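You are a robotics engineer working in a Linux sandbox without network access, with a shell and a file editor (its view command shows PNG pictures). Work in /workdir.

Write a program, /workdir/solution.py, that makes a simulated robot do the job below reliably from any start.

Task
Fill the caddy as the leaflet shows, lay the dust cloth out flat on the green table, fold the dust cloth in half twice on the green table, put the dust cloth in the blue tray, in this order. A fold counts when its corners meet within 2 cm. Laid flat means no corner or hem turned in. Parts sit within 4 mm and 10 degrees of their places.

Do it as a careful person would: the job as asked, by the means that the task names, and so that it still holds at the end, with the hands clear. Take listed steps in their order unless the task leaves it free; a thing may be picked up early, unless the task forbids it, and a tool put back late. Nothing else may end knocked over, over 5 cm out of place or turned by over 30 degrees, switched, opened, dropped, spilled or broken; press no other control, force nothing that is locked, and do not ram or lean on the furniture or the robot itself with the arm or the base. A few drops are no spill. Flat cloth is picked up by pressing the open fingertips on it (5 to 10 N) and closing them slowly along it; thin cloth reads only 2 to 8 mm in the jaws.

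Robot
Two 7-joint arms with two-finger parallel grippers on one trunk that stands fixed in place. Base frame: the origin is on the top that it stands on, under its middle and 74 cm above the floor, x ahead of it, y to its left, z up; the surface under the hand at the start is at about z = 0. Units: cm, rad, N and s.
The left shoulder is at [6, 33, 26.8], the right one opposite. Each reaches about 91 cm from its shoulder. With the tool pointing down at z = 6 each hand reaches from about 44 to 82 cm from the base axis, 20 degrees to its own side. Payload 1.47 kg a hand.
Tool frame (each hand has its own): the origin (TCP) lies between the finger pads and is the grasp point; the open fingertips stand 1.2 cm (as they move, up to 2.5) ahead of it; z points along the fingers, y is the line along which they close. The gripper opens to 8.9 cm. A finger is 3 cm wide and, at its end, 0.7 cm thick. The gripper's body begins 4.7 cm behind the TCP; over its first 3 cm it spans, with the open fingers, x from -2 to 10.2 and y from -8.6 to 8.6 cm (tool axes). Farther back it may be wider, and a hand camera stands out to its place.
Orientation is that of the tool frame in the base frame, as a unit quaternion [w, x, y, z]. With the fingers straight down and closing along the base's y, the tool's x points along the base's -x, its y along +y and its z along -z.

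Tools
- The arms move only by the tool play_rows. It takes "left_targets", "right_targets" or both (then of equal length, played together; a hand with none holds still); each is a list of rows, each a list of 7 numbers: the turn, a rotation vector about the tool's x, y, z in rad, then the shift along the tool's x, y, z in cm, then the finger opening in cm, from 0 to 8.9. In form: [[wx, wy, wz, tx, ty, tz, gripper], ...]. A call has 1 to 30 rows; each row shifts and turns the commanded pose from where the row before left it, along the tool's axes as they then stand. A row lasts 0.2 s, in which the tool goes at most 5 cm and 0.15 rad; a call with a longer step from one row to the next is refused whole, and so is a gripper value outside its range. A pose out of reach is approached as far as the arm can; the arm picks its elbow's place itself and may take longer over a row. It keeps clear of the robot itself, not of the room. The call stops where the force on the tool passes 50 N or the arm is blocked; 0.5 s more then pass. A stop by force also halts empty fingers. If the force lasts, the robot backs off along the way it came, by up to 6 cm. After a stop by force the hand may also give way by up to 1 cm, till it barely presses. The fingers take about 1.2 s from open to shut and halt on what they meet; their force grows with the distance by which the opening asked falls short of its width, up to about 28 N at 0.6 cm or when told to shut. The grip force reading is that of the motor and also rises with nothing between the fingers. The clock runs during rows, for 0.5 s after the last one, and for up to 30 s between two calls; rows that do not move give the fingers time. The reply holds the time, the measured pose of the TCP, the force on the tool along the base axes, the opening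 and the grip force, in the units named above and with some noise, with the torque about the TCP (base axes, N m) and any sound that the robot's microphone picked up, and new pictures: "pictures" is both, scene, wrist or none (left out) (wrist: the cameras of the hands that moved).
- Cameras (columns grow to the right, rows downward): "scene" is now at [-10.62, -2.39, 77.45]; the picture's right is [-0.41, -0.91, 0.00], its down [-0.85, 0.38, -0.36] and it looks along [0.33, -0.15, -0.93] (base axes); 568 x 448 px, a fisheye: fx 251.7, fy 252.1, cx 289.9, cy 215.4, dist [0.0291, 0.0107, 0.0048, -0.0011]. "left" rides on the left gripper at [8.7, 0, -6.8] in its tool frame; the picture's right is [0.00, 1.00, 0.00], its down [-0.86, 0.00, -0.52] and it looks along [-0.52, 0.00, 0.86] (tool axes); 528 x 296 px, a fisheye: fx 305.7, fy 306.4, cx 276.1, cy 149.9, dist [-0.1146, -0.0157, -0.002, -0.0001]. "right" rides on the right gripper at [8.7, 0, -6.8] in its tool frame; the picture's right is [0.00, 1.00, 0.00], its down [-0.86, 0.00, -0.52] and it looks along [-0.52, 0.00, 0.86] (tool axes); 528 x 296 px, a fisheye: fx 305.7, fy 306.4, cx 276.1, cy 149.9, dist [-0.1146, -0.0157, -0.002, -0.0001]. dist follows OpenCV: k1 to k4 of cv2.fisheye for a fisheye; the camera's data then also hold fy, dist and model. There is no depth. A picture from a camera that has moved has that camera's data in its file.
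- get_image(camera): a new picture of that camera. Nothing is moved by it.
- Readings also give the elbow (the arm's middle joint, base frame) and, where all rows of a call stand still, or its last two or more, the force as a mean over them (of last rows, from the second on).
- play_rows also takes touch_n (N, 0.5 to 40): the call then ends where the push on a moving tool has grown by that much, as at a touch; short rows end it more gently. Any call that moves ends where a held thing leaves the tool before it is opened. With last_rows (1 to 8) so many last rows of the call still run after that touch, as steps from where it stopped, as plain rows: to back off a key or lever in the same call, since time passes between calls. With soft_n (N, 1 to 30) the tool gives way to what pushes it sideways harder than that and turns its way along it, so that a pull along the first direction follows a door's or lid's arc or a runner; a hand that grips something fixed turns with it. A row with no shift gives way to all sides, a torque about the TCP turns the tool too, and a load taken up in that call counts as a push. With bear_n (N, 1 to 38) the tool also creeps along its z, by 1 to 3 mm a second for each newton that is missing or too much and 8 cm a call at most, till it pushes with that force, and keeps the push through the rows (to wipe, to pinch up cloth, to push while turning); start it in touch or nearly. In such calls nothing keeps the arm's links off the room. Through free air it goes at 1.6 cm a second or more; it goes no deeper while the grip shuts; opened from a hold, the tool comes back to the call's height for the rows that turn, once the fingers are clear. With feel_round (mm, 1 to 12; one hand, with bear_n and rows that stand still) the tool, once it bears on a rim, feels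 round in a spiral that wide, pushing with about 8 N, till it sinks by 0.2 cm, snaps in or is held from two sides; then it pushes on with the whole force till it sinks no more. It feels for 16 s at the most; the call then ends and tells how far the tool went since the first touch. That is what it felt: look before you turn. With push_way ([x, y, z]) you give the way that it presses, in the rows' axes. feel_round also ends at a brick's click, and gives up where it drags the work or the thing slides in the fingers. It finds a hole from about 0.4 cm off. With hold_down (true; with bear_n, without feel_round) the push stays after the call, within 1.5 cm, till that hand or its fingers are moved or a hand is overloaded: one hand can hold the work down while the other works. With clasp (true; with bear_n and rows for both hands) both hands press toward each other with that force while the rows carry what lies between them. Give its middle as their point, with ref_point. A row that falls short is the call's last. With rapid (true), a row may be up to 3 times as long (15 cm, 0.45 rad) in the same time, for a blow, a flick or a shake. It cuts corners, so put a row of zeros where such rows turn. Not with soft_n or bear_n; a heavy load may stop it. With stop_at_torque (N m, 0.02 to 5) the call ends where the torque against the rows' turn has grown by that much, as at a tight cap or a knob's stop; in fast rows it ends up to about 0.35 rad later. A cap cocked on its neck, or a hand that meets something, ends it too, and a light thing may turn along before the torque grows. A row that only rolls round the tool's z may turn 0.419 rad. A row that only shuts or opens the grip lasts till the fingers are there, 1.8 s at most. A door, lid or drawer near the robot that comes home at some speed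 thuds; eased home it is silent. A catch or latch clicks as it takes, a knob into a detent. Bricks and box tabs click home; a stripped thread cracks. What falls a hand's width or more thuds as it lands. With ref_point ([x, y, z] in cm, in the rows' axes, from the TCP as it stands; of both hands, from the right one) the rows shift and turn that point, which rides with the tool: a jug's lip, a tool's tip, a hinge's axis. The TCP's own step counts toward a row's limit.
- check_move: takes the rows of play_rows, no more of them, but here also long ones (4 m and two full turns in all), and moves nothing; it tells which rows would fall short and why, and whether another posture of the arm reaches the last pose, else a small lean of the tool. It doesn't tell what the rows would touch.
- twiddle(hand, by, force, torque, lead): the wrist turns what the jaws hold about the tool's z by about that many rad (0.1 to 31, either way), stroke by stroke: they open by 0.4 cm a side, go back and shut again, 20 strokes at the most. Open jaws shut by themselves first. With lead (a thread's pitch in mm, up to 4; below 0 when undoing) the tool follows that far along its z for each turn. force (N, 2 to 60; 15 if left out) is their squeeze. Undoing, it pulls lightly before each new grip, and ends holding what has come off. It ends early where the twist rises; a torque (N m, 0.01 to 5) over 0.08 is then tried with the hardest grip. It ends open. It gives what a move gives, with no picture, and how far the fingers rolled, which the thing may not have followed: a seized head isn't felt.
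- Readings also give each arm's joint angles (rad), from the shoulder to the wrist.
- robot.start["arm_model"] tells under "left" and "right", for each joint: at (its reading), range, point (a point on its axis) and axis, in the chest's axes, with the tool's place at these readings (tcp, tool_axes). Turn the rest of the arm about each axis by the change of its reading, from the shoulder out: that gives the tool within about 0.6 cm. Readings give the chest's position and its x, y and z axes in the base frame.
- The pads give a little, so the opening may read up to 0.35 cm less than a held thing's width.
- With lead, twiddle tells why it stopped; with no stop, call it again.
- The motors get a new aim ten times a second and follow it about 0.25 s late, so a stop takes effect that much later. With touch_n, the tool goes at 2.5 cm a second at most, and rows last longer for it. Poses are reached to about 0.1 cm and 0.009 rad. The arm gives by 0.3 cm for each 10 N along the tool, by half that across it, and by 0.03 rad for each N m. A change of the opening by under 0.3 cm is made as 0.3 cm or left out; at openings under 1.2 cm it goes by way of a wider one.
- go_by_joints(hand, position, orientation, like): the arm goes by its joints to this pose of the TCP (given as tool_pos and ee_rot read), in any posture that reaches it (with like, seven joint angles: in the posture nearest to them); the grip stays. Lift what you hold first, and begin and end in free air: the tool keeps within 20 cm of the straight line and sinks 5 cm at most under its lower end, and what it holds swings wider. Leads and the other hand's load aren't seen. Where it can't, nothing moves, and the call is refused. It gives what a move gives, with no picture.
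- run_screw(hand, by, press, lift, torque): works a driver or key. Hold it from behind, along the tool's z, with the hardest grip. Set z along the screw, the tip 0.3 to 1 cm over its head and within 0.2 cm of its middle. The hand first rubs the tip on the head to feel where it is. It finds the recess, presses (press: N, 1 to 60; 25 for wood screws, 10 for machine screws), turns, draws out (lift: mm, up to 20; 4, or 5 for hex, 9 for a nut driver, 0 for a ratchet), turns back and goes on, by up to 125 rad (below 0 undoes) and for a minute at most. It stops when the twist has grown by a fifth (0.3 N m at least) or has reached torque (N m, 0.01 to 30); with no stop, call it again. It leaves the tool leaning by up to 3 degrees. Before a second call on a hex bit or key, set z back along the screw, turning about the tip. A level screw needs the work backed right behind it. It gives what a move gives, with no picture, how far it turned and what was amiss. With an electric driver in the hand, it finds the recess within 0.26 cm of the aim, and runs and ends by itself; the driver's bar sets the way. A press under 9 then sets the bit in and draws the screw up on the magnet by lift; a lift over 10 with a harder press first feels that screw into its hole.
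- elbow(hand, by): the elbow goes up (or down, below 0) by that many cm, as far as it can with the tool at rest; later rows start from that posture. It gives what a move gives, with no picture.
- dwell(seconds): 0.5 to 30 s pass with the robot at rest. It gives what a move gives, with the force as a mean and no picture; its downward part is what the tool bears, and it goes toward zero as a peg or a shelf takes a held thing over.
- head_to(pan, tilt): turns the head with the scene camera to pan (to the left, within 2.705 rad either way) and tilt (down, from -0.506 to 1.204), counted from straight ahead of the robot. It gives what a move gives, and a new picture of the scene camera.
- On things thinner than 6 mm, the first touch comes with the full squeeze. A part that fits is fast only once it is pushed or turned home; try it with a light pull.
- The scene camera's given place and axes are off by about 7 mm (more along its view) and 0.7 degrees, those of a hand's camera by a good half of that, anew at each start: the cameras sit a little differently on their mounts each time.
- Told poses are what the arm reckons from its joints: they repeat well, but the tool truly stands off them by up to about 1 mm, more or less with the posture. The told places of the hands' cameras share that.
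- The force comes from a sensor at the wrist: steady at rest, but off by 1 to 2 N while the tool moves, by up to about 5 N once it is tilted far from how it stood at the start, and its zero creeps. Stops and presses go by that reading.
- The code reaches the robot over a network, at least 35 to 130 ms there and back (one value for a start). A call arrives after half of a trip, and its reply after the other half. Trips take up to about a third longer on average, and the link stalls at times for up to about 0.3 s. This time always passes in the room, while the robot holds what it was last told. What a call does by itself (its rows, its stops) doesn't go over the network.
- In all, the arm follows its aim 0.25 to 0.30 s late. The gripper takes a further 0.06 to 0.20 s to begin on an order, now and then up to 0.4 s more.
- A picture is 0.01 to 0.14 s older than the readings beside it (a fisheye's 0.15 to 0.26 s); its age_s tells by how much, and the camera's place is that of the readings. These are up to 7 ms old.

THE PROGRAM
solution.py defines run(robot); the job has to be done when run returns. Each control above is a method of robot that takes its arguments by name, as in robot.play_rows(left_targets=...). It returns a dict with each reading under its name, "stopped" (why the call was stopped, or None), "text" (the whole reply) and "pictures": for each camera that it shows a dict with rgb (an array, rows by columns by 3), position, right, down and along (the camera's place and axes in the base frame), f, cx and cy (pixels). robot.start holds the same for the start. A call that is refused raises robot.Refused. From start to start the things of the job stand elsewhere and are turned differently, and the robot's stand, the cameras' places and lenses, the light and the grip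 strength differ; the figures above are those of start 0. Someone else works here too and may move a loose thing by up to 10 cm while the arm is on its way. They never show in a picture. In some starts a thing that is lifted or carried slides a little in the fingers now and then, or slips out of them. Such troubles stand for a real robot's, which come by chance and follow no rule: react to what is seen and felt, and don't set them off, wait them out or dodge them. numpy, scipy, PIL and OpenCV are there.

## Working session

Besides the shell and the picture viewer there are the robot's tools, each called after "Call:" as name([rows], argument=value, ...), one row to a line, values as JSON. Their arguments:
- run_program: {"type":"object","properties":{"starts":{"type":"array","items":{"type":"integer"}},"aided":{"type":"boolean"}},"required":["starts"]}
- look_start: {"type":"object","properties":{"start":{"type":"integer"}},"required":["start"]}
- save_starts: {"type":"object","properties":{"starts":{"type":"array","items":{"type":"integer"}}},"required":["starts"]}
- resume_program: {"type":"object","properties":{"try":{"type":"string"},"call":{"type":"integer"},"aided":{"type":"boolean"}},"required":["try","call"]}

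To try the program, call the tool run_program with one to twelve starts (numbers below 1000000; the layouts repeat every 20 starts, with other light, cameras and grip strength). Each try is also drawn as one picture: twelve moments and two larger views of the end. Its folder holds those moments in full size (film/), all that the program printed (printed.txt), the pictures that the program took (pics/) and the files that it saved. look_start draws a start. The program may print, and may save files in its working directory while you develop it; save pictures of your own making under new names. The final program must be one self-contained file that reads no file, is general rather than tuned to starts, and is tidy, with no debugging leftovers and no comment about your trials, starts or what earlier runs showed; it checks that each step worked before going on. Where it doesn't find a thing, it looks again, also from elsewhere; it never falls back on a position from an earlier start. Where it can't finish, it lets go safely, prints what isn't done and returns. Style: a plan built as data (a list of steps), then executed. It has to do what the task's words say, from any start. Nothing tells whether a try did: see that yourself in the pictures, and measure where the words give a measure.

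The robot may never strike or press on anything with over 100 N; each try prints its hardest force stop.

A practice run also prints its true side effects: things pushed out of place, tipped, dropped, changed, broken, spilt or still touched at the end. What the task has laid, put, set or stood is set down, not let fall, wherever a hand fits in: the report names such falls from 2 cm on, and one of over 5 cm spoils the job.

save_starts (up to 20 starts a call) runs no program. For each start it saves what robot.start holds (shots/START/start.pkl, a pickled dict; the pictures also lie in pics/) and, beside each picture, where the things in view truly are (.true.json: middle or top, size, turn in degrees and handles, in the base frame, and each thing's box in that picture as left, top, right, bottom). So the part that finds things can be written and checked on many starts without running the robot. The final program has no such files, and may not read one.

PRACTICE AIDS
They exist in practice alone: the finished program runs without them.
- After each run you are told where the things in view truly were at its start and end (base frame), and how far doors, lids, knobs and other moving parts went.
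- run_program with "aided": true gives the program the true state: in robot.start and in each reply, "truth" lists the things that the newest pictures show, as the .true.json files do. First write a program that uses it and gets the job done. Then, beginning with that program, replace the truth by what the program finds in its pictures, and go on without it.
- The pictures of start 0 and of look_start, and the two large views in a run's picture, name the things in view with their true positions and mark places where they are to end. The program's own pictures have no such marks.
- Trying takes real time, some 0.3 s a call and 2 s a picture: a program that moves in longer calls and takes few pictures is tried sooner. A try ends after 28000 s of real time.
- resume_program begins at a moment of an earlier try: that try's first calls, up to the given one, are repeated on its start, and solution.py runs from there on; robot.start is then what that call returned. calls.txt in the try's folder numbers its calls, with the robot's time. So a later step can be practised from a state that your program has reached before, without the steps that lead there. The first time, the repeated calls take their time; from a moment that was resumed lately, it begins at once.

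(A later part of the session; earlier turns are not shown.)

View /workdir/my/right0.png

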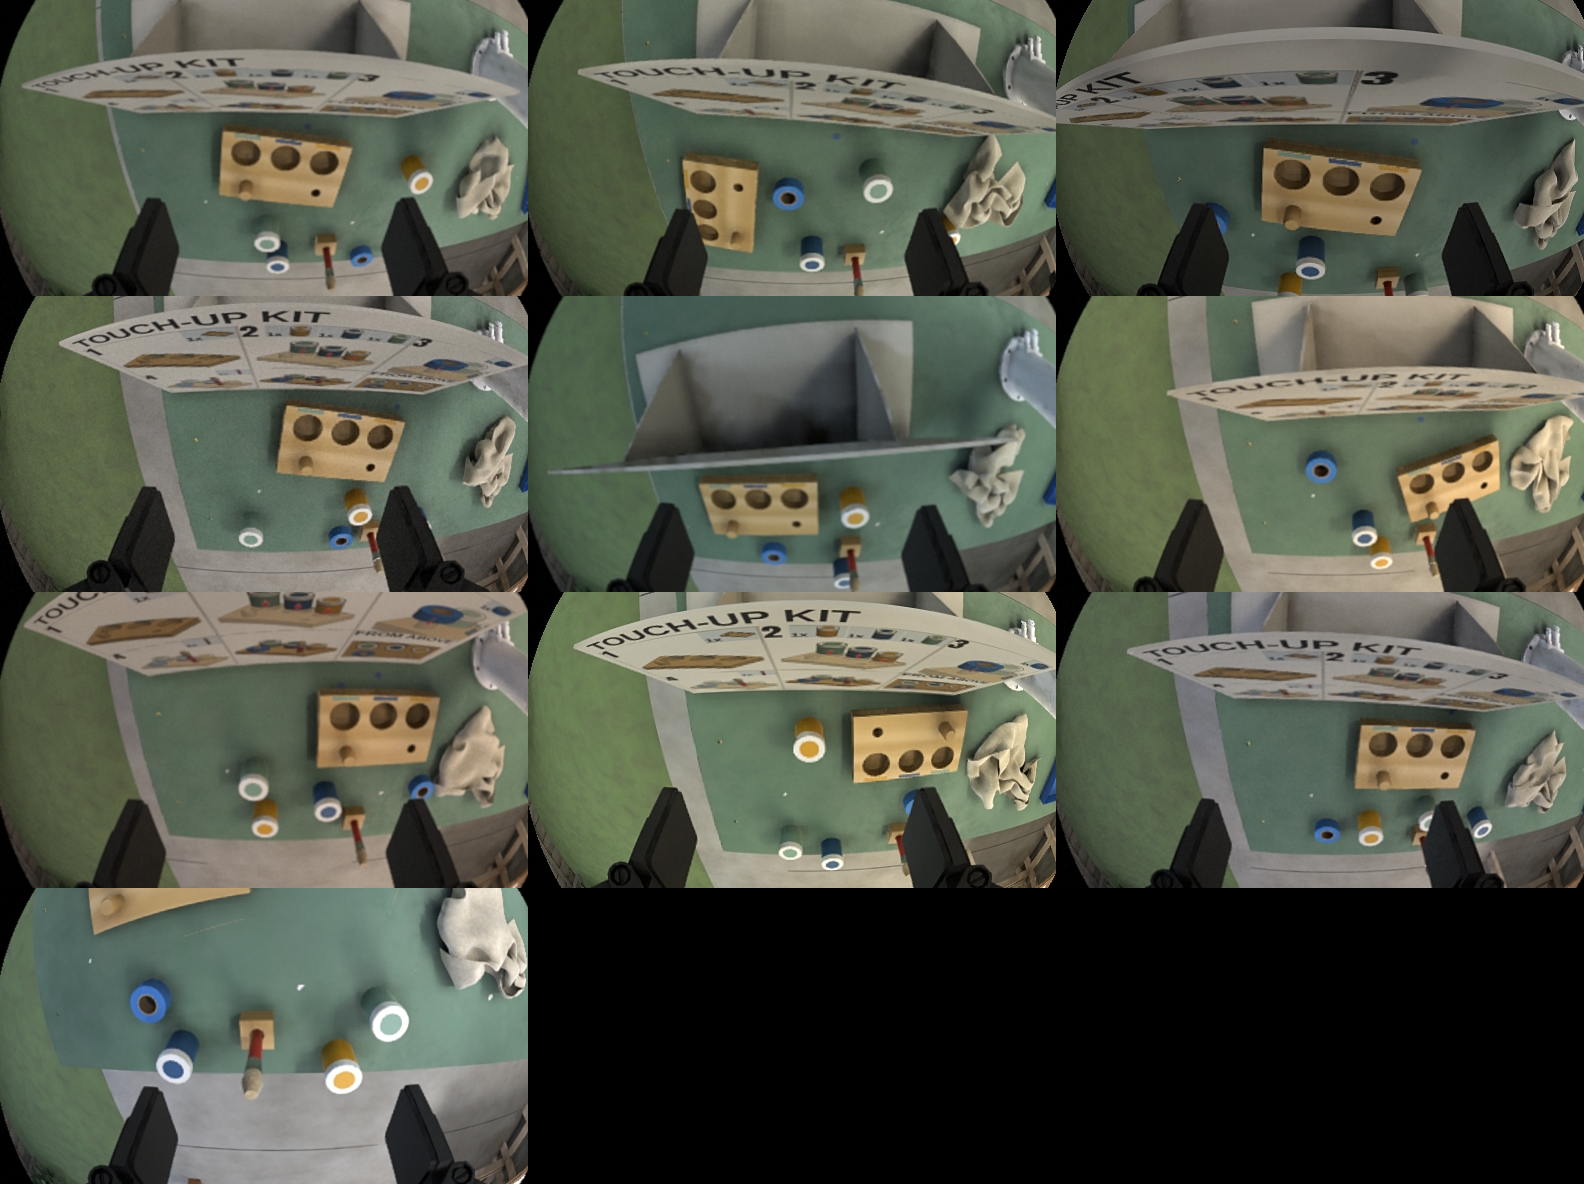

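View /workdir/my/scene0.png

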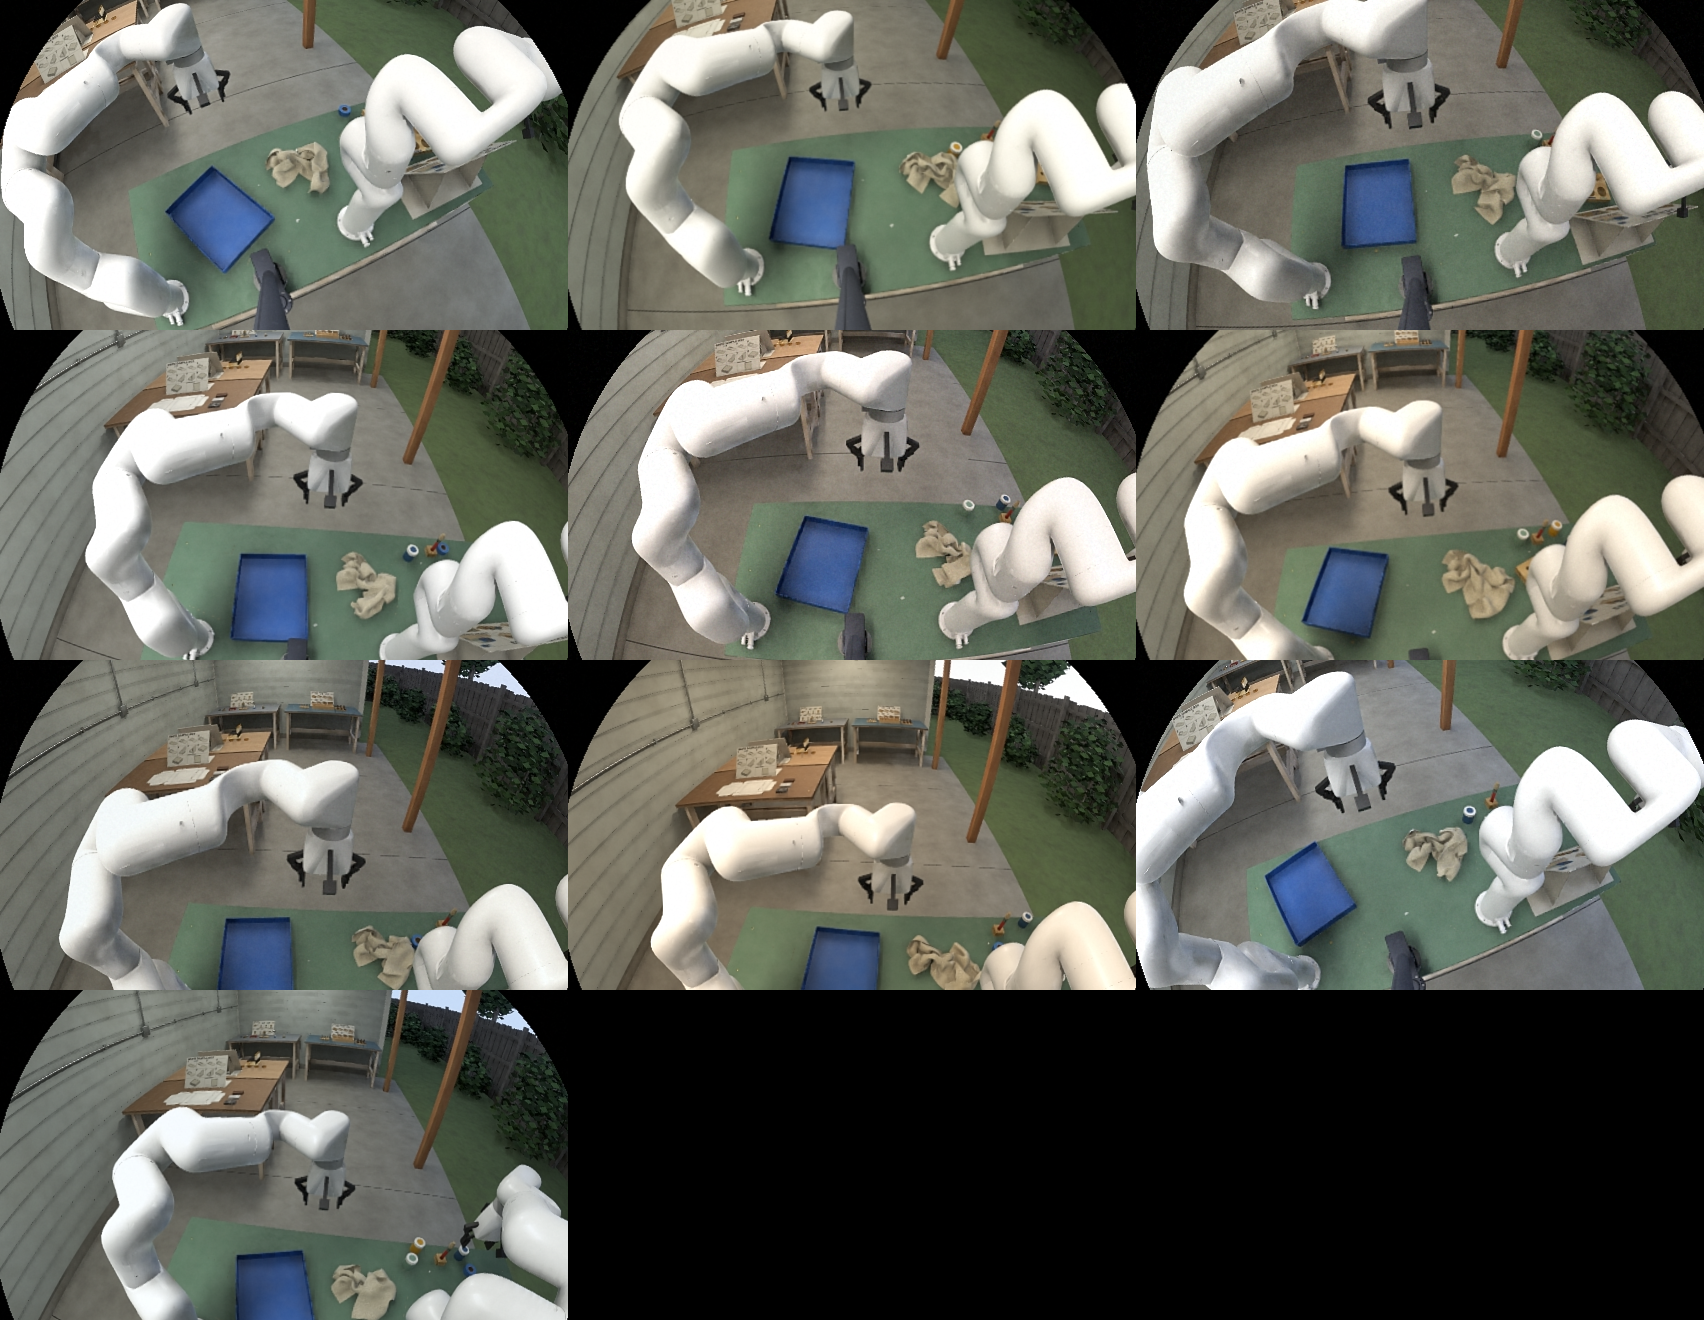

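```bash
mkdir -p /workdir/dev; cd /workdir; cat > dev/base0.py <<'EOF'
import math, time, pickle
import numpy as np, cv2
from scipy.spatial.transform import Rotation as Rot

def quat_to_R(q): return Rot.from_quat([q[1], q[2], q[3], q[0]]).as_matrix()
def R_to_quat(R):
    x, y, z, w = Rot.from_matrix(R).as_quat(); return [float(w), float(x), float(y), float(z)]
def rotv(v): return Rot.from_rotvec(v).as_matrix()
DOWN = np.diag([-1.0, 1.0, -1.0])
def tool(yaw=0, pitch=0, roll=0):
    return rotv([0, 0, math.radians(yaw)]) @ DOWN @ rotv([0, math.radians(pitch), 0]) @ rotv([math.radians(roll),0,0])

class Bot:
    def __init__(s, robot):
        s.r = robot; s.last = robot.start
        s.grip = {h: min(8.9, robot.start[h + '_grip_width'] + .02) for h in ('left', 'right')}
        s.n = 0
    def pose(s, h): return np.array(s.last[h + '_tool_pos']), quat_to_R(s.last[h + '_ee_rot'])
    def move(s, goals, step=4.5, turn=0.14, hold=0, **kw):
        n = 1; plans = {}
        for h, g in goals.items():
            p0, R0 = s.pose(h); p1 = p0 if g[0] is None else np.array(g[0], float); R1 = R0 if g[1] is None else g[1]
            w = Rot.from_matrix(R0.T @ R1).as_rotvec()
            n = max(n, math.ceil(np.linalg.norm(p1 - p0) / step), math.ceil(np.linalg.norm(w) / turn))
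            if len(g) > 2: s.grip[h] = g[2]
            plans[h] = (p0, R0, p1, w)
        rows = {}
        for h, (p0, R0, p1, w) in plans.items():
            rows[h] = [[*map(float, w / n), *map(float, (R0 @ rotv(w * i / n)).T @ (p1 - p0) / n), s.grip[h]] for i in range(n)] + [[0, 0, 0, 0, 0, 0, s.grip[h]]] * hold
        for i in range(0, n + hold, 30):
            t0 = time.time()
            s.last = s.r.play_rows(**{h + '_targets': r[i:i + 30] for h, r in rows.items()}, **kw)
            print('move', {h: np.round(s.pose(h)[0], 2).tolist() for h in goals}, 't', s.last['t'], 'real %.1f' % (time.time() - t0), s.last['stopped'])
            if s.last['stopped']: break
        return s.last
    def pic(s, c):
        t0 = time.time()
        r = s.r.get_image(camera=c)
        print('pic', c, 'real %.1f' % (time.time() - t0), r.get('t'))
        return r['pictures'][c]
EOF
cat dev/base0.py > solution.py; cat >> solution.py <<'EOF'

def run(robot):
    import os
    print(os.getcwd(), os.listdir('.'), [a for a in dir(robot) if not a.startswith('_')])
    b = Bot(robot)
    b.move({'right': ([6.9, -73, 38], tool(0)), 'left': ([30, 30, 35], tool(0))})
    print(b.last['text'])
    b.move({'right': ([35, -72, 38], tool(0))})
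    b.pic('right')
    b.move({'right': ([40, -72, 34], tool(-90))})
    b.pic('right')
    b.move({'right': ([42, -74, 28], tool(-179))})
    print(b.last['text'])
    b.pic('right')
    b.move({'right': ([38, -74, 18], tool(-179, -35))})
    print(b.last['text'])
    b.pic('right')
    b.move({'right': ([28, -83, 16], tool(-179, -35))})
    b.pic('right')
    b.move({'right': ([28, -65, 16], tool(-179, -35))})
    b.pic('right')
    r = robot.head_to(pan=-0.3, tilt=1.1)
    print(r['text'])
    r = robot.get_image(camera='scene')
    print(r.keys(), r['text'])
    print(r.get('truth'))
EOF
```

```text
(no output)
```

Call:
run_program(starts=[0], aided=true)

```text
start 0: the program ran to its end; ended at 16 s after 15 calls; force stops 0; side effects: none; picture: runs/003_start0/film.png
truly, at the start (base frame, cm): touch-up caddy middle [26.6, -72.2, 2.7], turned 82.0 degrees; green paint sample middle [40.1, -74.8, 3.0], turned 171.0 degrees; blue paint sample middle [47.4, -73.0, 3.0], turned 150.0 degrees; yellow paint sample middle [26.9, -48.6, 3.0], turned 2.0 degrees; small tape roll middle [51.1, -54.1, 1.2], turned -79.0 degrees; round sash brush middle [46.0, -63.0, 6.9], turned 90.0 degrees; dust cloth middle [33.0, -25.5, 2.4], its own corners [[36.5, -13.3, 0.4], [27.0, -15.6, 1.7], [22.8, -23.0, 0.1], [36.8, -32.9, 0.1]], 22% lying open; green table top [24.0, -30.0, 0.0], turned 90.0 degrees; blue tray top [26.5, 8.8, 0.4], turned 116.0 degrees; leaflet middle [7.3, -74.4, 13.3], turned 89.0 degrees; blue tray middle [26.5, 8.8, 1.8], turned 116.0 degrees
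truly, at the end (base frame, cm): touch-up caddy middle [26.6, -72.2, 2.7], turned 82.0 degrees; green paint sample middle [40.1, -74.8, 3.0], turned 171.0 degrees; blue paint sample middle [47.4, -73.0, 3.0], turned 150.0 degrees; yellow paint sample middle [26.9, -48.6, 3.0], turned 2.0 degrees; small tape roll middle [51.1, -54.1, 1.2], turned -79.0 degrees; round sash brush middle [46.0, -63.0, 6.9], turned 90.0 degrees; dust cloth middle [33.0, -25.5, 2.4], its own corners [[36.5, -13.3, 0.4], [27.0, -15.6, 1.7], [22.8, -23.0, 0.1], [36.8, -32.9, 0.1]], 22% lying open; green table top [24.0, -30.0, 0.0], turned 90.0 degrees; blue tray top [26.5, 8.8, 0.4], turned 116.0 degrees; blue tray middle [26.5, 8.8, 1.8], turned 116.0 degrees; leaflet middle [7.3, -74.4, 13.3], turned 89.0 degrees
ove {'right': [39.87, -71.93, 34.04]} t 13.8 real 0.7 None
pic right real 1.0 None
move {'right': [39.84, -71.8, 33.84]} t 14.6 real 0.8 None
pic right real 1.0 None
t: 15.8
left_tool_pos: [30.04, 29.99, 35.0]
left_ee_rot: [0.0, 0.001, 1.0, 0.0]
left_ft_force: [-0.3, 0.3, 0.1]
left_wrist_torque: [-0.06, -0.04, 0.0]
left_grip_width: 8.88
left_finger_force: 0.1
left_joint angles: [0.363, -0.813, -0.141, 2.342, -0.103, 1.607, -2.88]
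left_elbow: [-10.3, 40.01, 50.71]
right_tool_pos: [39.85, -71.79, 33.84]
right_ee_rot: [-0.003, 0.7, 0.714, -0.003]
right_ft_force: [0.1, 0.0, 0.0]
right_wrist_torque: [0.0, 0.01, 0.0]
right_grip_width: 8.88
right_finger_force: 0.0
right_joint angles: [-0.173, 1.506, -2.436, 1.443, 1.609, 2.436, 3.061]
right_elbow: [33.99, -41.41, 32.7]
chest position: [0.01, -0.01, 26.8]
chest axes: [[1.0, 0.0, 0.0], [0.0, 1.0, 0.0], [0.0, 0.0, 1.0]]
head pan, tilt: [-0.298, 1.098]
dict_keys(['stopped', 'text', 'taken', 'truth', 'pictures']) taken
[{'name': 'touch-up caddy', 'centre': [26.6, -72.2, 2.7], 'size': [20.0, 12.4, 5.4], 'yaw': 82.0, 'tilt': 0, 'foot_top_z': [0.0, 5.4]}, {'name': 'green paint sample', 'centre': [40.1, -74.8, 3.0], 'size': [4.6, 4.6, 6.0], 'yaw': 171.0, 'tilt': 0, 'foot_top_z': [0.0, 6.0]}, {'name': 'blue paint sample', 'centre': [47.4, -73.0, 3.0], 'size': [4.6, 4.6, 6.0], 'yaw': 150.0, 'tilt': 0, 'foot_top_z': [0.0, 6.0]}, {'name': 'yellow paint sample', 'centre': [26.9, -48.6, 3.0], 'size': [4.6, 4.6, 6.0], 'yaw': 2.0, 'tilt': 0, 'foot_top_z': [0.0, 6.0]}, {'name': 'small tape roll', 'centre': [51.1, -54.1, 1.2], 'size': [5.2, 4.9, 2.4], 'yaw': -79.0, 'tilt': 0, 'foot_top_z': [0.0, 2.4]}, {'name': 'round sash brush', 'centre': [46.0, -63.0, 6.9], 'size': [2.1, 2.1, 12.5], 'yaw': 90.0, 'tilt': 0, 'foot_top_z': [0.6, 13.1]}, {'name': 'dust cloth', 'centre': [33.0, -25.5, 2.4], 'corners': [[20.0, -27.9, 1.5], [37.0, -34.3, 4.1], [42.5, -18.5, 2.6], [27.0, -15.6, 1.7]], 'top_z': 7.0, 'own_corners': [[36.5, -13.3, 0.4], [27.0, -15.6, 1.7], [22.8, -23.0, 0.1], [36.8, -32.9, 0.1]], 'lies_open': 0.22}, {'name': 'green table', 'top': [24.0, -30.0, 0.0], 'size': [142.0, 58.0], 'yaw': 90.0}, {'name': 'blue tray', 'top': [26.5, 8.8, 0.4], 'size': [23.0, 30.0], 'yaw': 116.0},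 {'name': 'blue tray', 'centre': [26.5, 8.8, 1.8], 'size': [24.0, 31.0, 3.5], 'yaw': 116.0, 'tilt': 0, 'foot_top_z': [0.0, 3.5]}, {'name': 'leaflet', 'centre': [7.3, -74.4, 13.3], 'size': [42.0, 19.3, 26.5], 'yaw': 89.0, 'tilt': 0, 'foot_top_z': [0.0, 26.5]}]
```

```bash
cd /workdir/runs/003_start0; ls -R . | head -60; cat printed.txt | cut -c1-400 | head -120; cat calls.txt | cut -c1-200
```

```text
.:
calls.txt
film
film.png
pics
printed.txt
solution.py

./film:
00_0s.png
01_0s.png
02_6s.png
03_6s.png
04_11s.png
05_11s.png
06_16s.png
07_16s.png
08_16s.png
09_16s.png
10_16s.png
11_16s.png

./pics:
000_left.json
000_left.png
000_right.json
000_right.png
000_scene.json
000_scene.png
004_right.json
004_right.png
007_right.json
007_right.png
009_right.json
009_right.png
011_right.json
011_right.png
013_right.json
013_right.png
015_right.json
015_right.png
016_scene.json
016_scene.png
017_scene.json
017_scene.png
/workdir/runs/003_start0 ['.link', 'solution.py', 'printed.txt', 'pics'] ['Refused', 'start']
move {'right': [6.89, -72.93, 37.98], 'left': [30.04, 29.98, 35.0]} t 3.0 real 2.4 None
t: 3.0
left_tool_pos: [30.04, 29.98, 35.0]
left_ee_rot: [0.0, 0.001, 1.0, 0.0]
left_ft_force: [-0.3, 0.0, -0.1]
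left_wrist_torque: [-0.01, -0.03, -0.01]
left_grip_width: 8.88
left_finger_force: 0.1
left_joint angles: [0.363, -0.813, -0.141, 2.342, -0.103, 1.607, -2.88]
left_elbow: [-10.3, 40.01, 50.71]
right_tool_pos: [6.89, -72.93, 37.98]
right_ee_rot: [0.0, 0.0, 1.0, 0.0]
right_ft_force: [0.2, 0.1, 0.0]
right_wrist_torque: [-0.02, 0.03, 0.0]
right_grip_width: 8.88
right_finger_force: 0.0
right_joint angles: [-1.504, -0.253, -0.037, 1.869, -0.009, 1.525, 1.602]
right_elbow: [5.69, -30.81, 56.49]
left joints allow a turn about the tool's z of: [1.92, -6.283]
right joints allow a turn about the tool's z of: [1.571, -5.76]
chest position: [0.01, -0.01, 26.8]
chest axes: [[1.0, 0.0, 0.0], [0.0, 1.0, 0.0], [0.0, 0.0, 1.0]]
head pan, tilt: [-0.417, 1.201]
move {'right': [34.98, -72.05, 38.01]} t 5.7 real 2.1 None
pic right real 1.8 None
move {'right': [39.87, -71.93, 34.05]} t 11.3 real 4.4 None
pic right real 1.8 None
move {'right': [39.88, -71.93, 34.04]} t 12.1 real 0.7 None
t: 12.1
left_tool_pos: [30.04, 29.99, 35.0]
left_ee_rot: [0.0, 0.001, 1.0, 0.0]
left_ft_force: [-0.2, 0.1, -0.1]
left_wrist_torque: [-0.02, -0.02, 0.0]
left_grip_width: 8.88
left_finger_force: 0.1
left_joint angles: [0.363, -0.813, -0.141, 2.342, -0.103, 1.607, -2.88]
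left_elbow: [-10.3, 40.01, 50.71]
right_tool_pos: [39.88, -71.93, 34.04]
right_ee_rot: [0.001, 0.7, 0.714, -0.001]
right_ft_force: [0.1, -0.1, 0.1]
right_wrist_torque: [0.02, 0.02, 0.0]
right_grip_width: 8.88
right_finger_force: 0.1
right_joint angles: [-0.15, 1.478, -2.402, 1.442, 1.576, 2.402, 3.063]
right_elbow: [34.02, -40.78, 33.29]
right hand out of reach, approached as far as the arm can: row 1 (row 1: joint 7 at its end (1 is at the shoulder); short by 0.5 cm and 0.14 rad)
right joints allow a turn about the tool's z of: [0.0, -6.109]
chest position: [0.01, -0.01, 26.8]
chest axes: [[1.0, 0.0, 0.0], [0.0, 1.0, 0.0], [0.0, 0.0, 1.0]]
head pan, tilt: [-0.417, 1.201]
pic right real 1.0 None
move {'right': [39.87, -71.93, 34.04]} t 12.9 real 0.9 None
t: 12.9
left_tool_pos: [30.04, 29.99, 35.0]
left_ee_rot: [0.0, 0.001, 1.0, 0.0]
left_ft_force: [-0.2, 0.2, 0.1]
left_wrist_torque: [-0.04, -0.02, 0.01]
left_grip_width: 8.88
left_finger_force: 0.0
left_joint angles: [0.363, -0.813, -0.141, 2.342, -0.103, 1.607, -2.88]
left_elbow: [-10.3, 40.01, 50.71]
right_tool_pos: [39.87, -71.93, 34.04]
right_ee_rot: [0.001, 0.7, 0.714, -0.001]
right_ft_force: [0.1, 0.0, 0.0]
right_wrist_torque: [0.0, 0.01, 0.0]
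right_grip_width: 8.88
right_finger_force: 0.1
right_joint angles: [-0.15, 1.478, -2.402, 1.442, 1.576, 2.402, 3.063]
right_elbow: [34.02, -40.78, 33.29]
right hand out of reach, approached as far as the arm can: row 1 (row 1: joint 7 at its end (1 is at the shoulder); short by 1.4 cm and 0.14 rad)
right joints allow a turn about the tool's z of: [0.0, -6.109]
chest position: [0.01, -0.01, 26.8]
chest axes: [[1.0, 0.0, 0.0], [0.0, 1.0, 0.0], [0.0, 0.0, 1.0]]
head pan, tilt: [-0.417, 1.201]
pic right real 1.1 None
move {'right': [39.87, -71.93, 34.04]} t 13.8 real 0.7 None
pic right real 1.0 None
move {'right': [39.84, -71.8, 33.84]} t 14.6 real 0.8 None
pic right real 1.0 None
t: 15.8
left_tool_pos: [30.04, 29.99, 35.0]
left_ee_rot: [0.0, 0.001, 1.0, 0.0]
left_ft_force: [-0.3, 0.3, 0.1]
left_wrist_torque: [-0.06, -0.04, 0.0]
left_grip_width: 8.88
left_finger_force: 0.1
left_joint angles: [0.363, -0.813, -0.141, 2.342, -0.103, 1.607, -2.88]
left_elbow: [-10.3, 40.01, 50.71]
right_tool_pos: [39.85, -71.79, 33.84]
right_ee_rot: [-0.003, 0.7, 0.714, -0.003]
right_ft_force: [0.1, 0.0, 0.0]
right_wrist_torque: [0.0, 0.01, 0.0]
right_grip_width: 8.88
right_finger_force: 0.0
right_joint angles: [-0.173, 1.506, -2.436, 1.443, 1.609, 2.436, 3.061]
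right_elbow: [33.99, -41.41, 32.7]
chest position: [0.01, -0.01, 26.8]
chest axes: [[1.0, 0.0, 0.0], [0.0, 1.0, 0.0], [0.0, 0.0, 1.0]]
head pan, tilt: [-0.298, 1.098]
dict_keys(['stopped', 'text', 'taken', 'truth', 'pictures']) taken
[{'name': 'touch-up caddy', 'centre': [26.6, -72.2, 2.7], 'size': [20.0, 12.4, 5.4], 'yaw': 82.0, 'tilt': 0, 'foot_top_z': [0.0, 5.4]}, {'name': 'green paint sample', 'centre': [40.1, -74.8, 3.0], 'size': [4.6, 4.6, 6.0], 'yaw': 171.0, 'tilt': 0, 'foot_top_z': [0.0, 6.0]}, {'name': 'blue paint sample', 'centre': [47.4, -73.0, 3.0], 'size': [4.6, 4.6, 6.0], 'yaw': 150.0, 'tilt': 0, 'foot_top_z': [0
1 3.0 s play_rows
2 5.7 s play_rows
3 5.7 s get_image
4 11.3 s play_rows
5 11.4 s get_image
6 12.1 s play_rows
7 12.2 s get_image
8 12.9 s play_rows
9 13.0 s get_image
10 13.8 s play_rows
11 13.8 s get_image
12 14.6 s play_rows
13 14.6 s get_image
14 15.8 s head_to
15 15.8 s get_image
```

View /workdir/runs/003_start0/film.png

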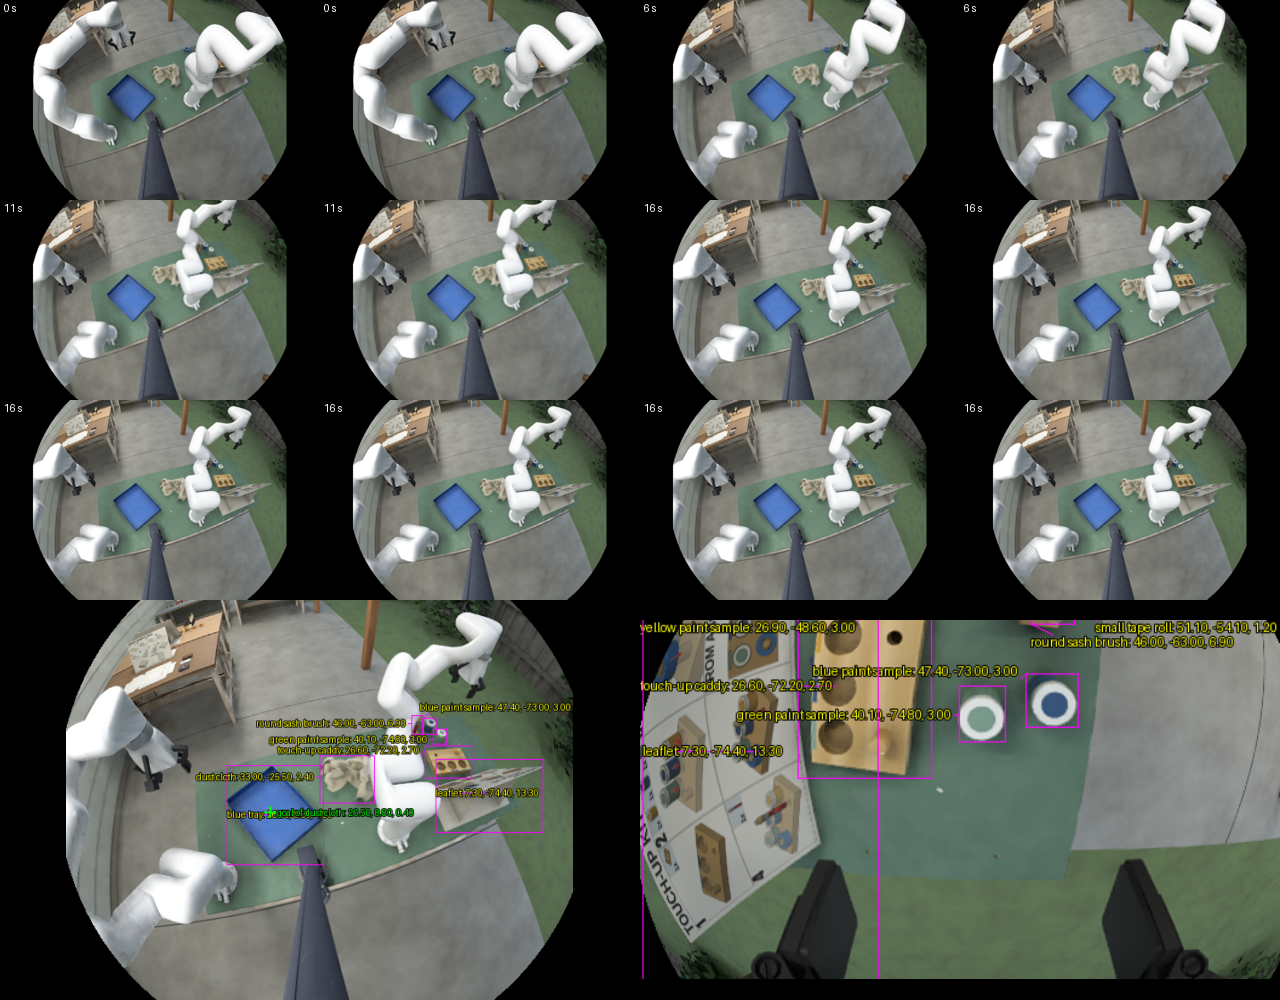

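```bash
cd /workdir; cat dev/base0.py > solution.py; cat >> solution.py <<'EOF'

def cloth(r):
    for t in r.get('truth', []):
        if t['name'] == 'dust cloth': print(t)

def run(robot):
    b = Bot(robot)
    b.move({'right': ([6.9, -73, 38], tool(0)), 'left': ([35, 30, 35], tool(90))})
    b.move({'right': ([35, -72, 38], tool(60))})
    b.move({'right': ([42, -74, 28], tool(170))})
    b.pic('right')
    b.move({'right': ([38, -74, 20], tool(180, -35))})
    print(b.last['text'])
    b.pic('right')
    b.move({'right': ([25, -84, 13], tool(180, -35))})
    b.pic('right')
    b.move({'right': ([25, -74, 13], tool(180, -35))})
    b.pic('right')
    b.move({'right': ([25, -64, 13], tool(180, -35))})
    b.pic('right')
    b.move({'right': ([35, -72, 25], tool(172, 0))})
    b.move({'right': ([28, -72, 12], tool(172, 0))})
    b.pic('right')
    b.move({'right': ([28, -72, 20], tool(172, 31))})
    b.pic('right')
    b.move({'right': ([34, -60, 25], tool(172, 0))})
    b.move({'right': ([33, -25, 25], tool(180, 0))})
    b.pic('right')
    b.move({'right': ([36.5, -14.5, 8], tool(180, 0), 4)})
    b.pic('right')
    b.move({'right': ([36.5, -14.5, 0], tool(180, 0), 4)}, step=0.5, touch_n=4)
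    print(b.last['text'])
    b.move({'right': (None, None, 0)}, hold=3)
    print(b.last['text'])
    b.pic('right')
    b.move({'right': ([38, -18, 50], None)}, step=3, hold=3)
    print(b.last['text'])
    b.pic('right')
    r = robot.head_to(pan=-0.2, tilt=0.9); cloth(r)
    b.move({'left': ([38, 12, 25], tool(90, -45))})
    b.pic('left')
    cloth(robot.get_image(camera='scene'))
EOF
```

```text
(no output)
```

Call:
run_program(starts=[0], aided=true)

```text
start 0: the program ran to its end; ended at 40 s after 31 calls; force stops 0; side effects: kit cloth is still touched; picture: runs/004_start0/film.png
truly, at the start (base frame, cm): touch-up caddy middle [26.6, -72.2, 2.7], turned 82.0 degrees; green paint sample middle [40.1, -74.8, 3.0], turned 171.0 degrees; blue paint sample middle [47.4, -73.0, 3.0], turned 150.0 degrees; yellow paint sample middle [26.9, -48.6, 3.0], turned 2.0 degrees; small tape roll middle [51.1, -54.1, 1.2], turned -79.0 degrees; round sash brush middle [46.0, -63.0, 6.9], turned 90.0 degrees; dust cloth middle [33.0, -25.5, 2.4], its own corners [[36.5, -13.3, 0.4], [27.0, -15.6, 1.7], [22.8, -23.0, 0.1], [36.8, -32.9, 0.1]], 22% lying open; green table top [24.0, -30.0, 0.0], turned 90.0 degrees; blue tray top [26.5, 8.8, 0.4], turned 116.0 degrees; leaflet middle [7.3, -74.4, 13.3], turned 89.0 degrees; blue tray middle [26.5, 8.8, 1.8], turned 116.0 degrees
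truly, at the end (base frame, cm): touch-up caddy middle [26.6, -72.2, 2.7], turned 82.0 degrees; green paint sample middle [40.1, -74.8, 3.0], turned 171.0 degrees; blue paint sample middle [47.4, -73.0, 3.0], turned 150.0 degrees; yellow paint sample middle [26.9, -48.6, 3.0], turned 2.0 degrees; small tape roll middle [51.1, -54.1, 1.2], turned -79.0 degrees; round sash brush middle [46.0, -63.0, 6.9], turned 90.0 degrees; dust cloth middle [36.1, -19.9, 32.4], its own corners [[37.5, -17.2, 46.5], [31.2, -15.4, 43.6], [34.6, -24.7, 11.7], [34.7, -19.6, 9.1]], 8% lying open; green table top [24.0, -30.0, 0.0], turned 90.0 degrees; blue tray top [26.5, 8.8, 0.4], turned 116.0 degrees; blue tray middle [26.5, 8.8, 1.8], turned 116.0 degrees
, 29.97, 35.05]
left_ee_rot: [-0.001, -0.707, 0.707, 0.001]
left_ft_force: [-0.4, 0.4, -0.1]
left_mean force: [-0.35, 0.37, -0.1]
left_wrist_torque: [-0.08, -0.05, -0.01]
left_grip_width: 8.88
left_finger_force: 0.0
left_joint angles: [0.068, -0.63, 0.024, 2.246, 0.014, 1.527, -1.484]
left_elbow: [-7.0, 33.8, 53.6]
right_tool_pos: [36.64, -14.48, 2.85]
right_ee_rot: [0.0, 1.0, 0.0, 0.002]
right_ft_force: [-0.2, 0.7, 3.1]
right_mean force: [-0.14, 0.51, 2.93]
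right_wrist_torque: [-0.01, -0.01, 0.01]
right_grip_width: 0.36
right_finger_force: 28.2
right_joint angles: [-1.033, -0.953, 1.665, 2.545, 1.258, 1.019, -0.318]
right_elbow: [-1.9, -9.6, 43.4]
right joints allow a turn about the tool's z of: [0.873, -3.316]
chest position: [0.01, -0.01, 26.8]
chest axes: [[1.0, 0.0, 0.0], [0.0, 1.0, 0.0], [0.0, 0.0, 1.0]]
head pan, tilt: [-0.417, 1.201]
pic right real 1.2 None
move {'right': [37.98, -18.17, 49.98]} t 37.0 real 14.6 None
t: 37.0
left_tool_pos: [34.96, 29.97, 35.04]
left_ee_rot: [-0.001, -0.707, 0.707, 0.001]
left_ft_force: [-0.4, 0.4, -0.2]
left_mean force: [-0.34, 0.42, -0.11]
left_wrist_torque: [-0.08, -0.07, -0.01]
left_grip_width: 8.88
left_finger_force: 0.0
left_joint angles: [0.068, -0.63, 0.024, 2.246, 0.014, 1.527, -1.484]
left_elbow: [-7.0, 33.8, 53.6]
right_tool_pos: [37.98, -18.17, 49.98]
right_ee_rot: [0.0, 1.0, 0.0, 0.001]
right_ft_force: [0.4, 0.1, -0.6]
right_mean force: [0.16, 0.04, -0.02]
right_wrist_torque: [-0.01, 0.06, -0.01]
right_grip_width: 0.33
right_finger_force: 28.0
right_joint angles: [-1.033, -0.581, 0.841, 1.473, 0.475, 2.032, -0.058]
right_elbow: [2.61, -19.7, 53.19]
right joints allow a turn about the tool's z of: [3.665, -3.316]
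chest position: [0.01, -0.01, 26.8]
chest axes: [[1.0, 0.0, 0.0], [0.0, 1.0, 0.0], [0.0, 0.0, 1.0]]
head pan, tilt: [-0.417, 1.201]
pic right real 2.0 None
{'name': 'dust cloth', 'centre': [36.1, -20.0, 32.4], 'corners': [[31.1, -15.4, 43.6], [31.1, -23.2, 10.8], [41.9, -23.2, 13.4], [41.4, -14.8, 43.8]], 'top_z': 51.5, 'own_corners': [[37.5, -17.2, 46.5], [31.1, -15.4, 43.6], [34.7, -24.8, 11.7], [34.7, -19.7, 9.1]], 'lies_open': 0.09}
move {'left': [38.04, 12.0, 24.97]} t 40.2 real 5.7 None
pic left real 1.4 None
{'name': 'dust cloth', 'centre': [36.1, -19.9, 32.4], 'corners': [[31.2, -15.4, 43.6], [31.0, -22.9, 10.8], [41.8, -23.0, 13.3], [41.4, -14.9, 43.7]], 'top_z': 51.5, 'own_corners': [[37.5, -17.2, 46.5], [31.2, -15.4, 43.6], [34.6, -24.7, 11.7], [34.7, -19.5, 9.1]], 'lies_open': 0.08}
```

```bash
cd /workdir; cat > dev/mont.py <<'EOF'
import sys, cv2, numpy as np, glob, os
# usage: mont.py out cols scale files...
out, cols, sc = sys.argv[1], int(sys.argv[2]), float(sys.argv[3])
fs = sys.argv[4:]
ims = []
for f in fs:
    i = cv2.imread(f)
    i = cv2.resize(i, None, fx=sc, fy=sc, interpolation=cv2.INTER_CUBIC if sc > 1 else cv2.INTER_AREA)
    cv2.putText(i, os.path.basename(f)[:-4], (3, 12), 0, .42, (0, 255, 255), 1)
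    ims.append(i)
W = max(i.shape[1] for i in ims)
rows = []
for k in range(0, len(ims), cols):
    r = ims[k:k + cols]; H = max(i.shape[0] for i in r)
    row = np.zeros((H, W * cols, 3), np.uint8)
    for j, i in enumerate(r): row[:i.shape[0], j * W:j * W + i.shape[1]] = i
    rows.append(row)
cv2.imwrite(out, np.vstack(rows))
EOF
grep -E "^(move|pic)" runs/004_start0/printed.txt; ls runs/004_start0/pics/*.png; cd runs/004_start0/pics; python3 /workdir/dev/mont.py /workdir/my/a.png 2 1.5 $(ls *_right.png | sed -n '3,8p');  python3 /workdir/dev/mont.py /workdir/my/b.png 3 1 $(ls *.png | tail -8)
```

```text
move {'right': [6.88, -73.01, 37.98], 'left': [34.92, 30.03, 35.04]} t 3.0 real 2.9 None
move {'right': [34.87, -72.03, 38.01]} t 5.9 real 2.8 None
move {'right': [42.04, -73.96, 27.97]} t 10.1 real 3.7 None
pic right real 1.2 None
move {'right': [38.03, -74.13, 20.03]} t 11.7 real 1.3 None
pic right real 1.7 None
move {'right': [25.07, -83.96, 12.98]} t 13.9 real 1.8 None
pic right real 1.2 None
move {'right': [24.99, -73.92, 12.89]} t 15.9 real 1.5 None
pic right real 1.2 None
move {'right': [25.0, -63.97, 12.98]} t 17.1 real 1.2 None
pic right real 1.6 None
move {'right': [34.99, -72.13, 25.03]} t 18.7 real 1.4 None
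move {'right': [28.08, -72.06, 11.92]} t 20.1 real 1.3 None
pic right real 1.3 None
move {'right': [28.01, -71.91, 19.95]} t 21.5 real 1.1 None
pic right real 1.2 None
move {'right': [34.03, -60.03, 25.1]} t 23.2 real 1.3 None
move {'right': [32.7, -24.98, 24.99]} t 25.5 real 2.7 None
pic right real 1.3 None
move {'right': [36.6, -14.51, 7.96]} t 27.2 real 1.4 None
pic right real 1.3 None
move {'right': [36.63, -14.47, 2.78]} t 30.4 real 6.8 stopped in row 13 (right hand): the force on the tool changed by as much as was asked; the commanded pose now lies on the row's line, as far along as the tool got
move {'right': [36.64, -14.48, 2.85]} t 32.5 real 6.1 None
pic right real 1.2 None
move {'right': [37.98, -18.17, 49.98]} t 37.0 real 14.6 None
pic right real 2.0 None
move {'left': [38.04, 12.0, 24.97]} t 40.2 real 5.7 None
pic left real 1.4 None
runs/004_start0/pics/000_left.png
runs/004_start0/pics/000_right.png
runs/004_start0/pics/000_scene.png
runs/004_start0/pics/005_right.png
runs/004_start0/pics/008_right.png
runs/004_start0/pics/010_right.png
runs/004_start0/pics/012_right.png
runs/004_start0/pics/015_right.png
runs/004_start0/pics/018_right.png
runs/004_start0/pics/020_right.png
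runs/004_start0/pics/024_right.png
runs/004_start0/pics/026_right.png
runs/004_start0/pics/030_right.png
runs/004_start0/pics/033_right.png
runs/004_start0/pics/034_scene.png
runs/004_start0/pics/036_left.png
runs/004_start0/pics/037_scene.png
```

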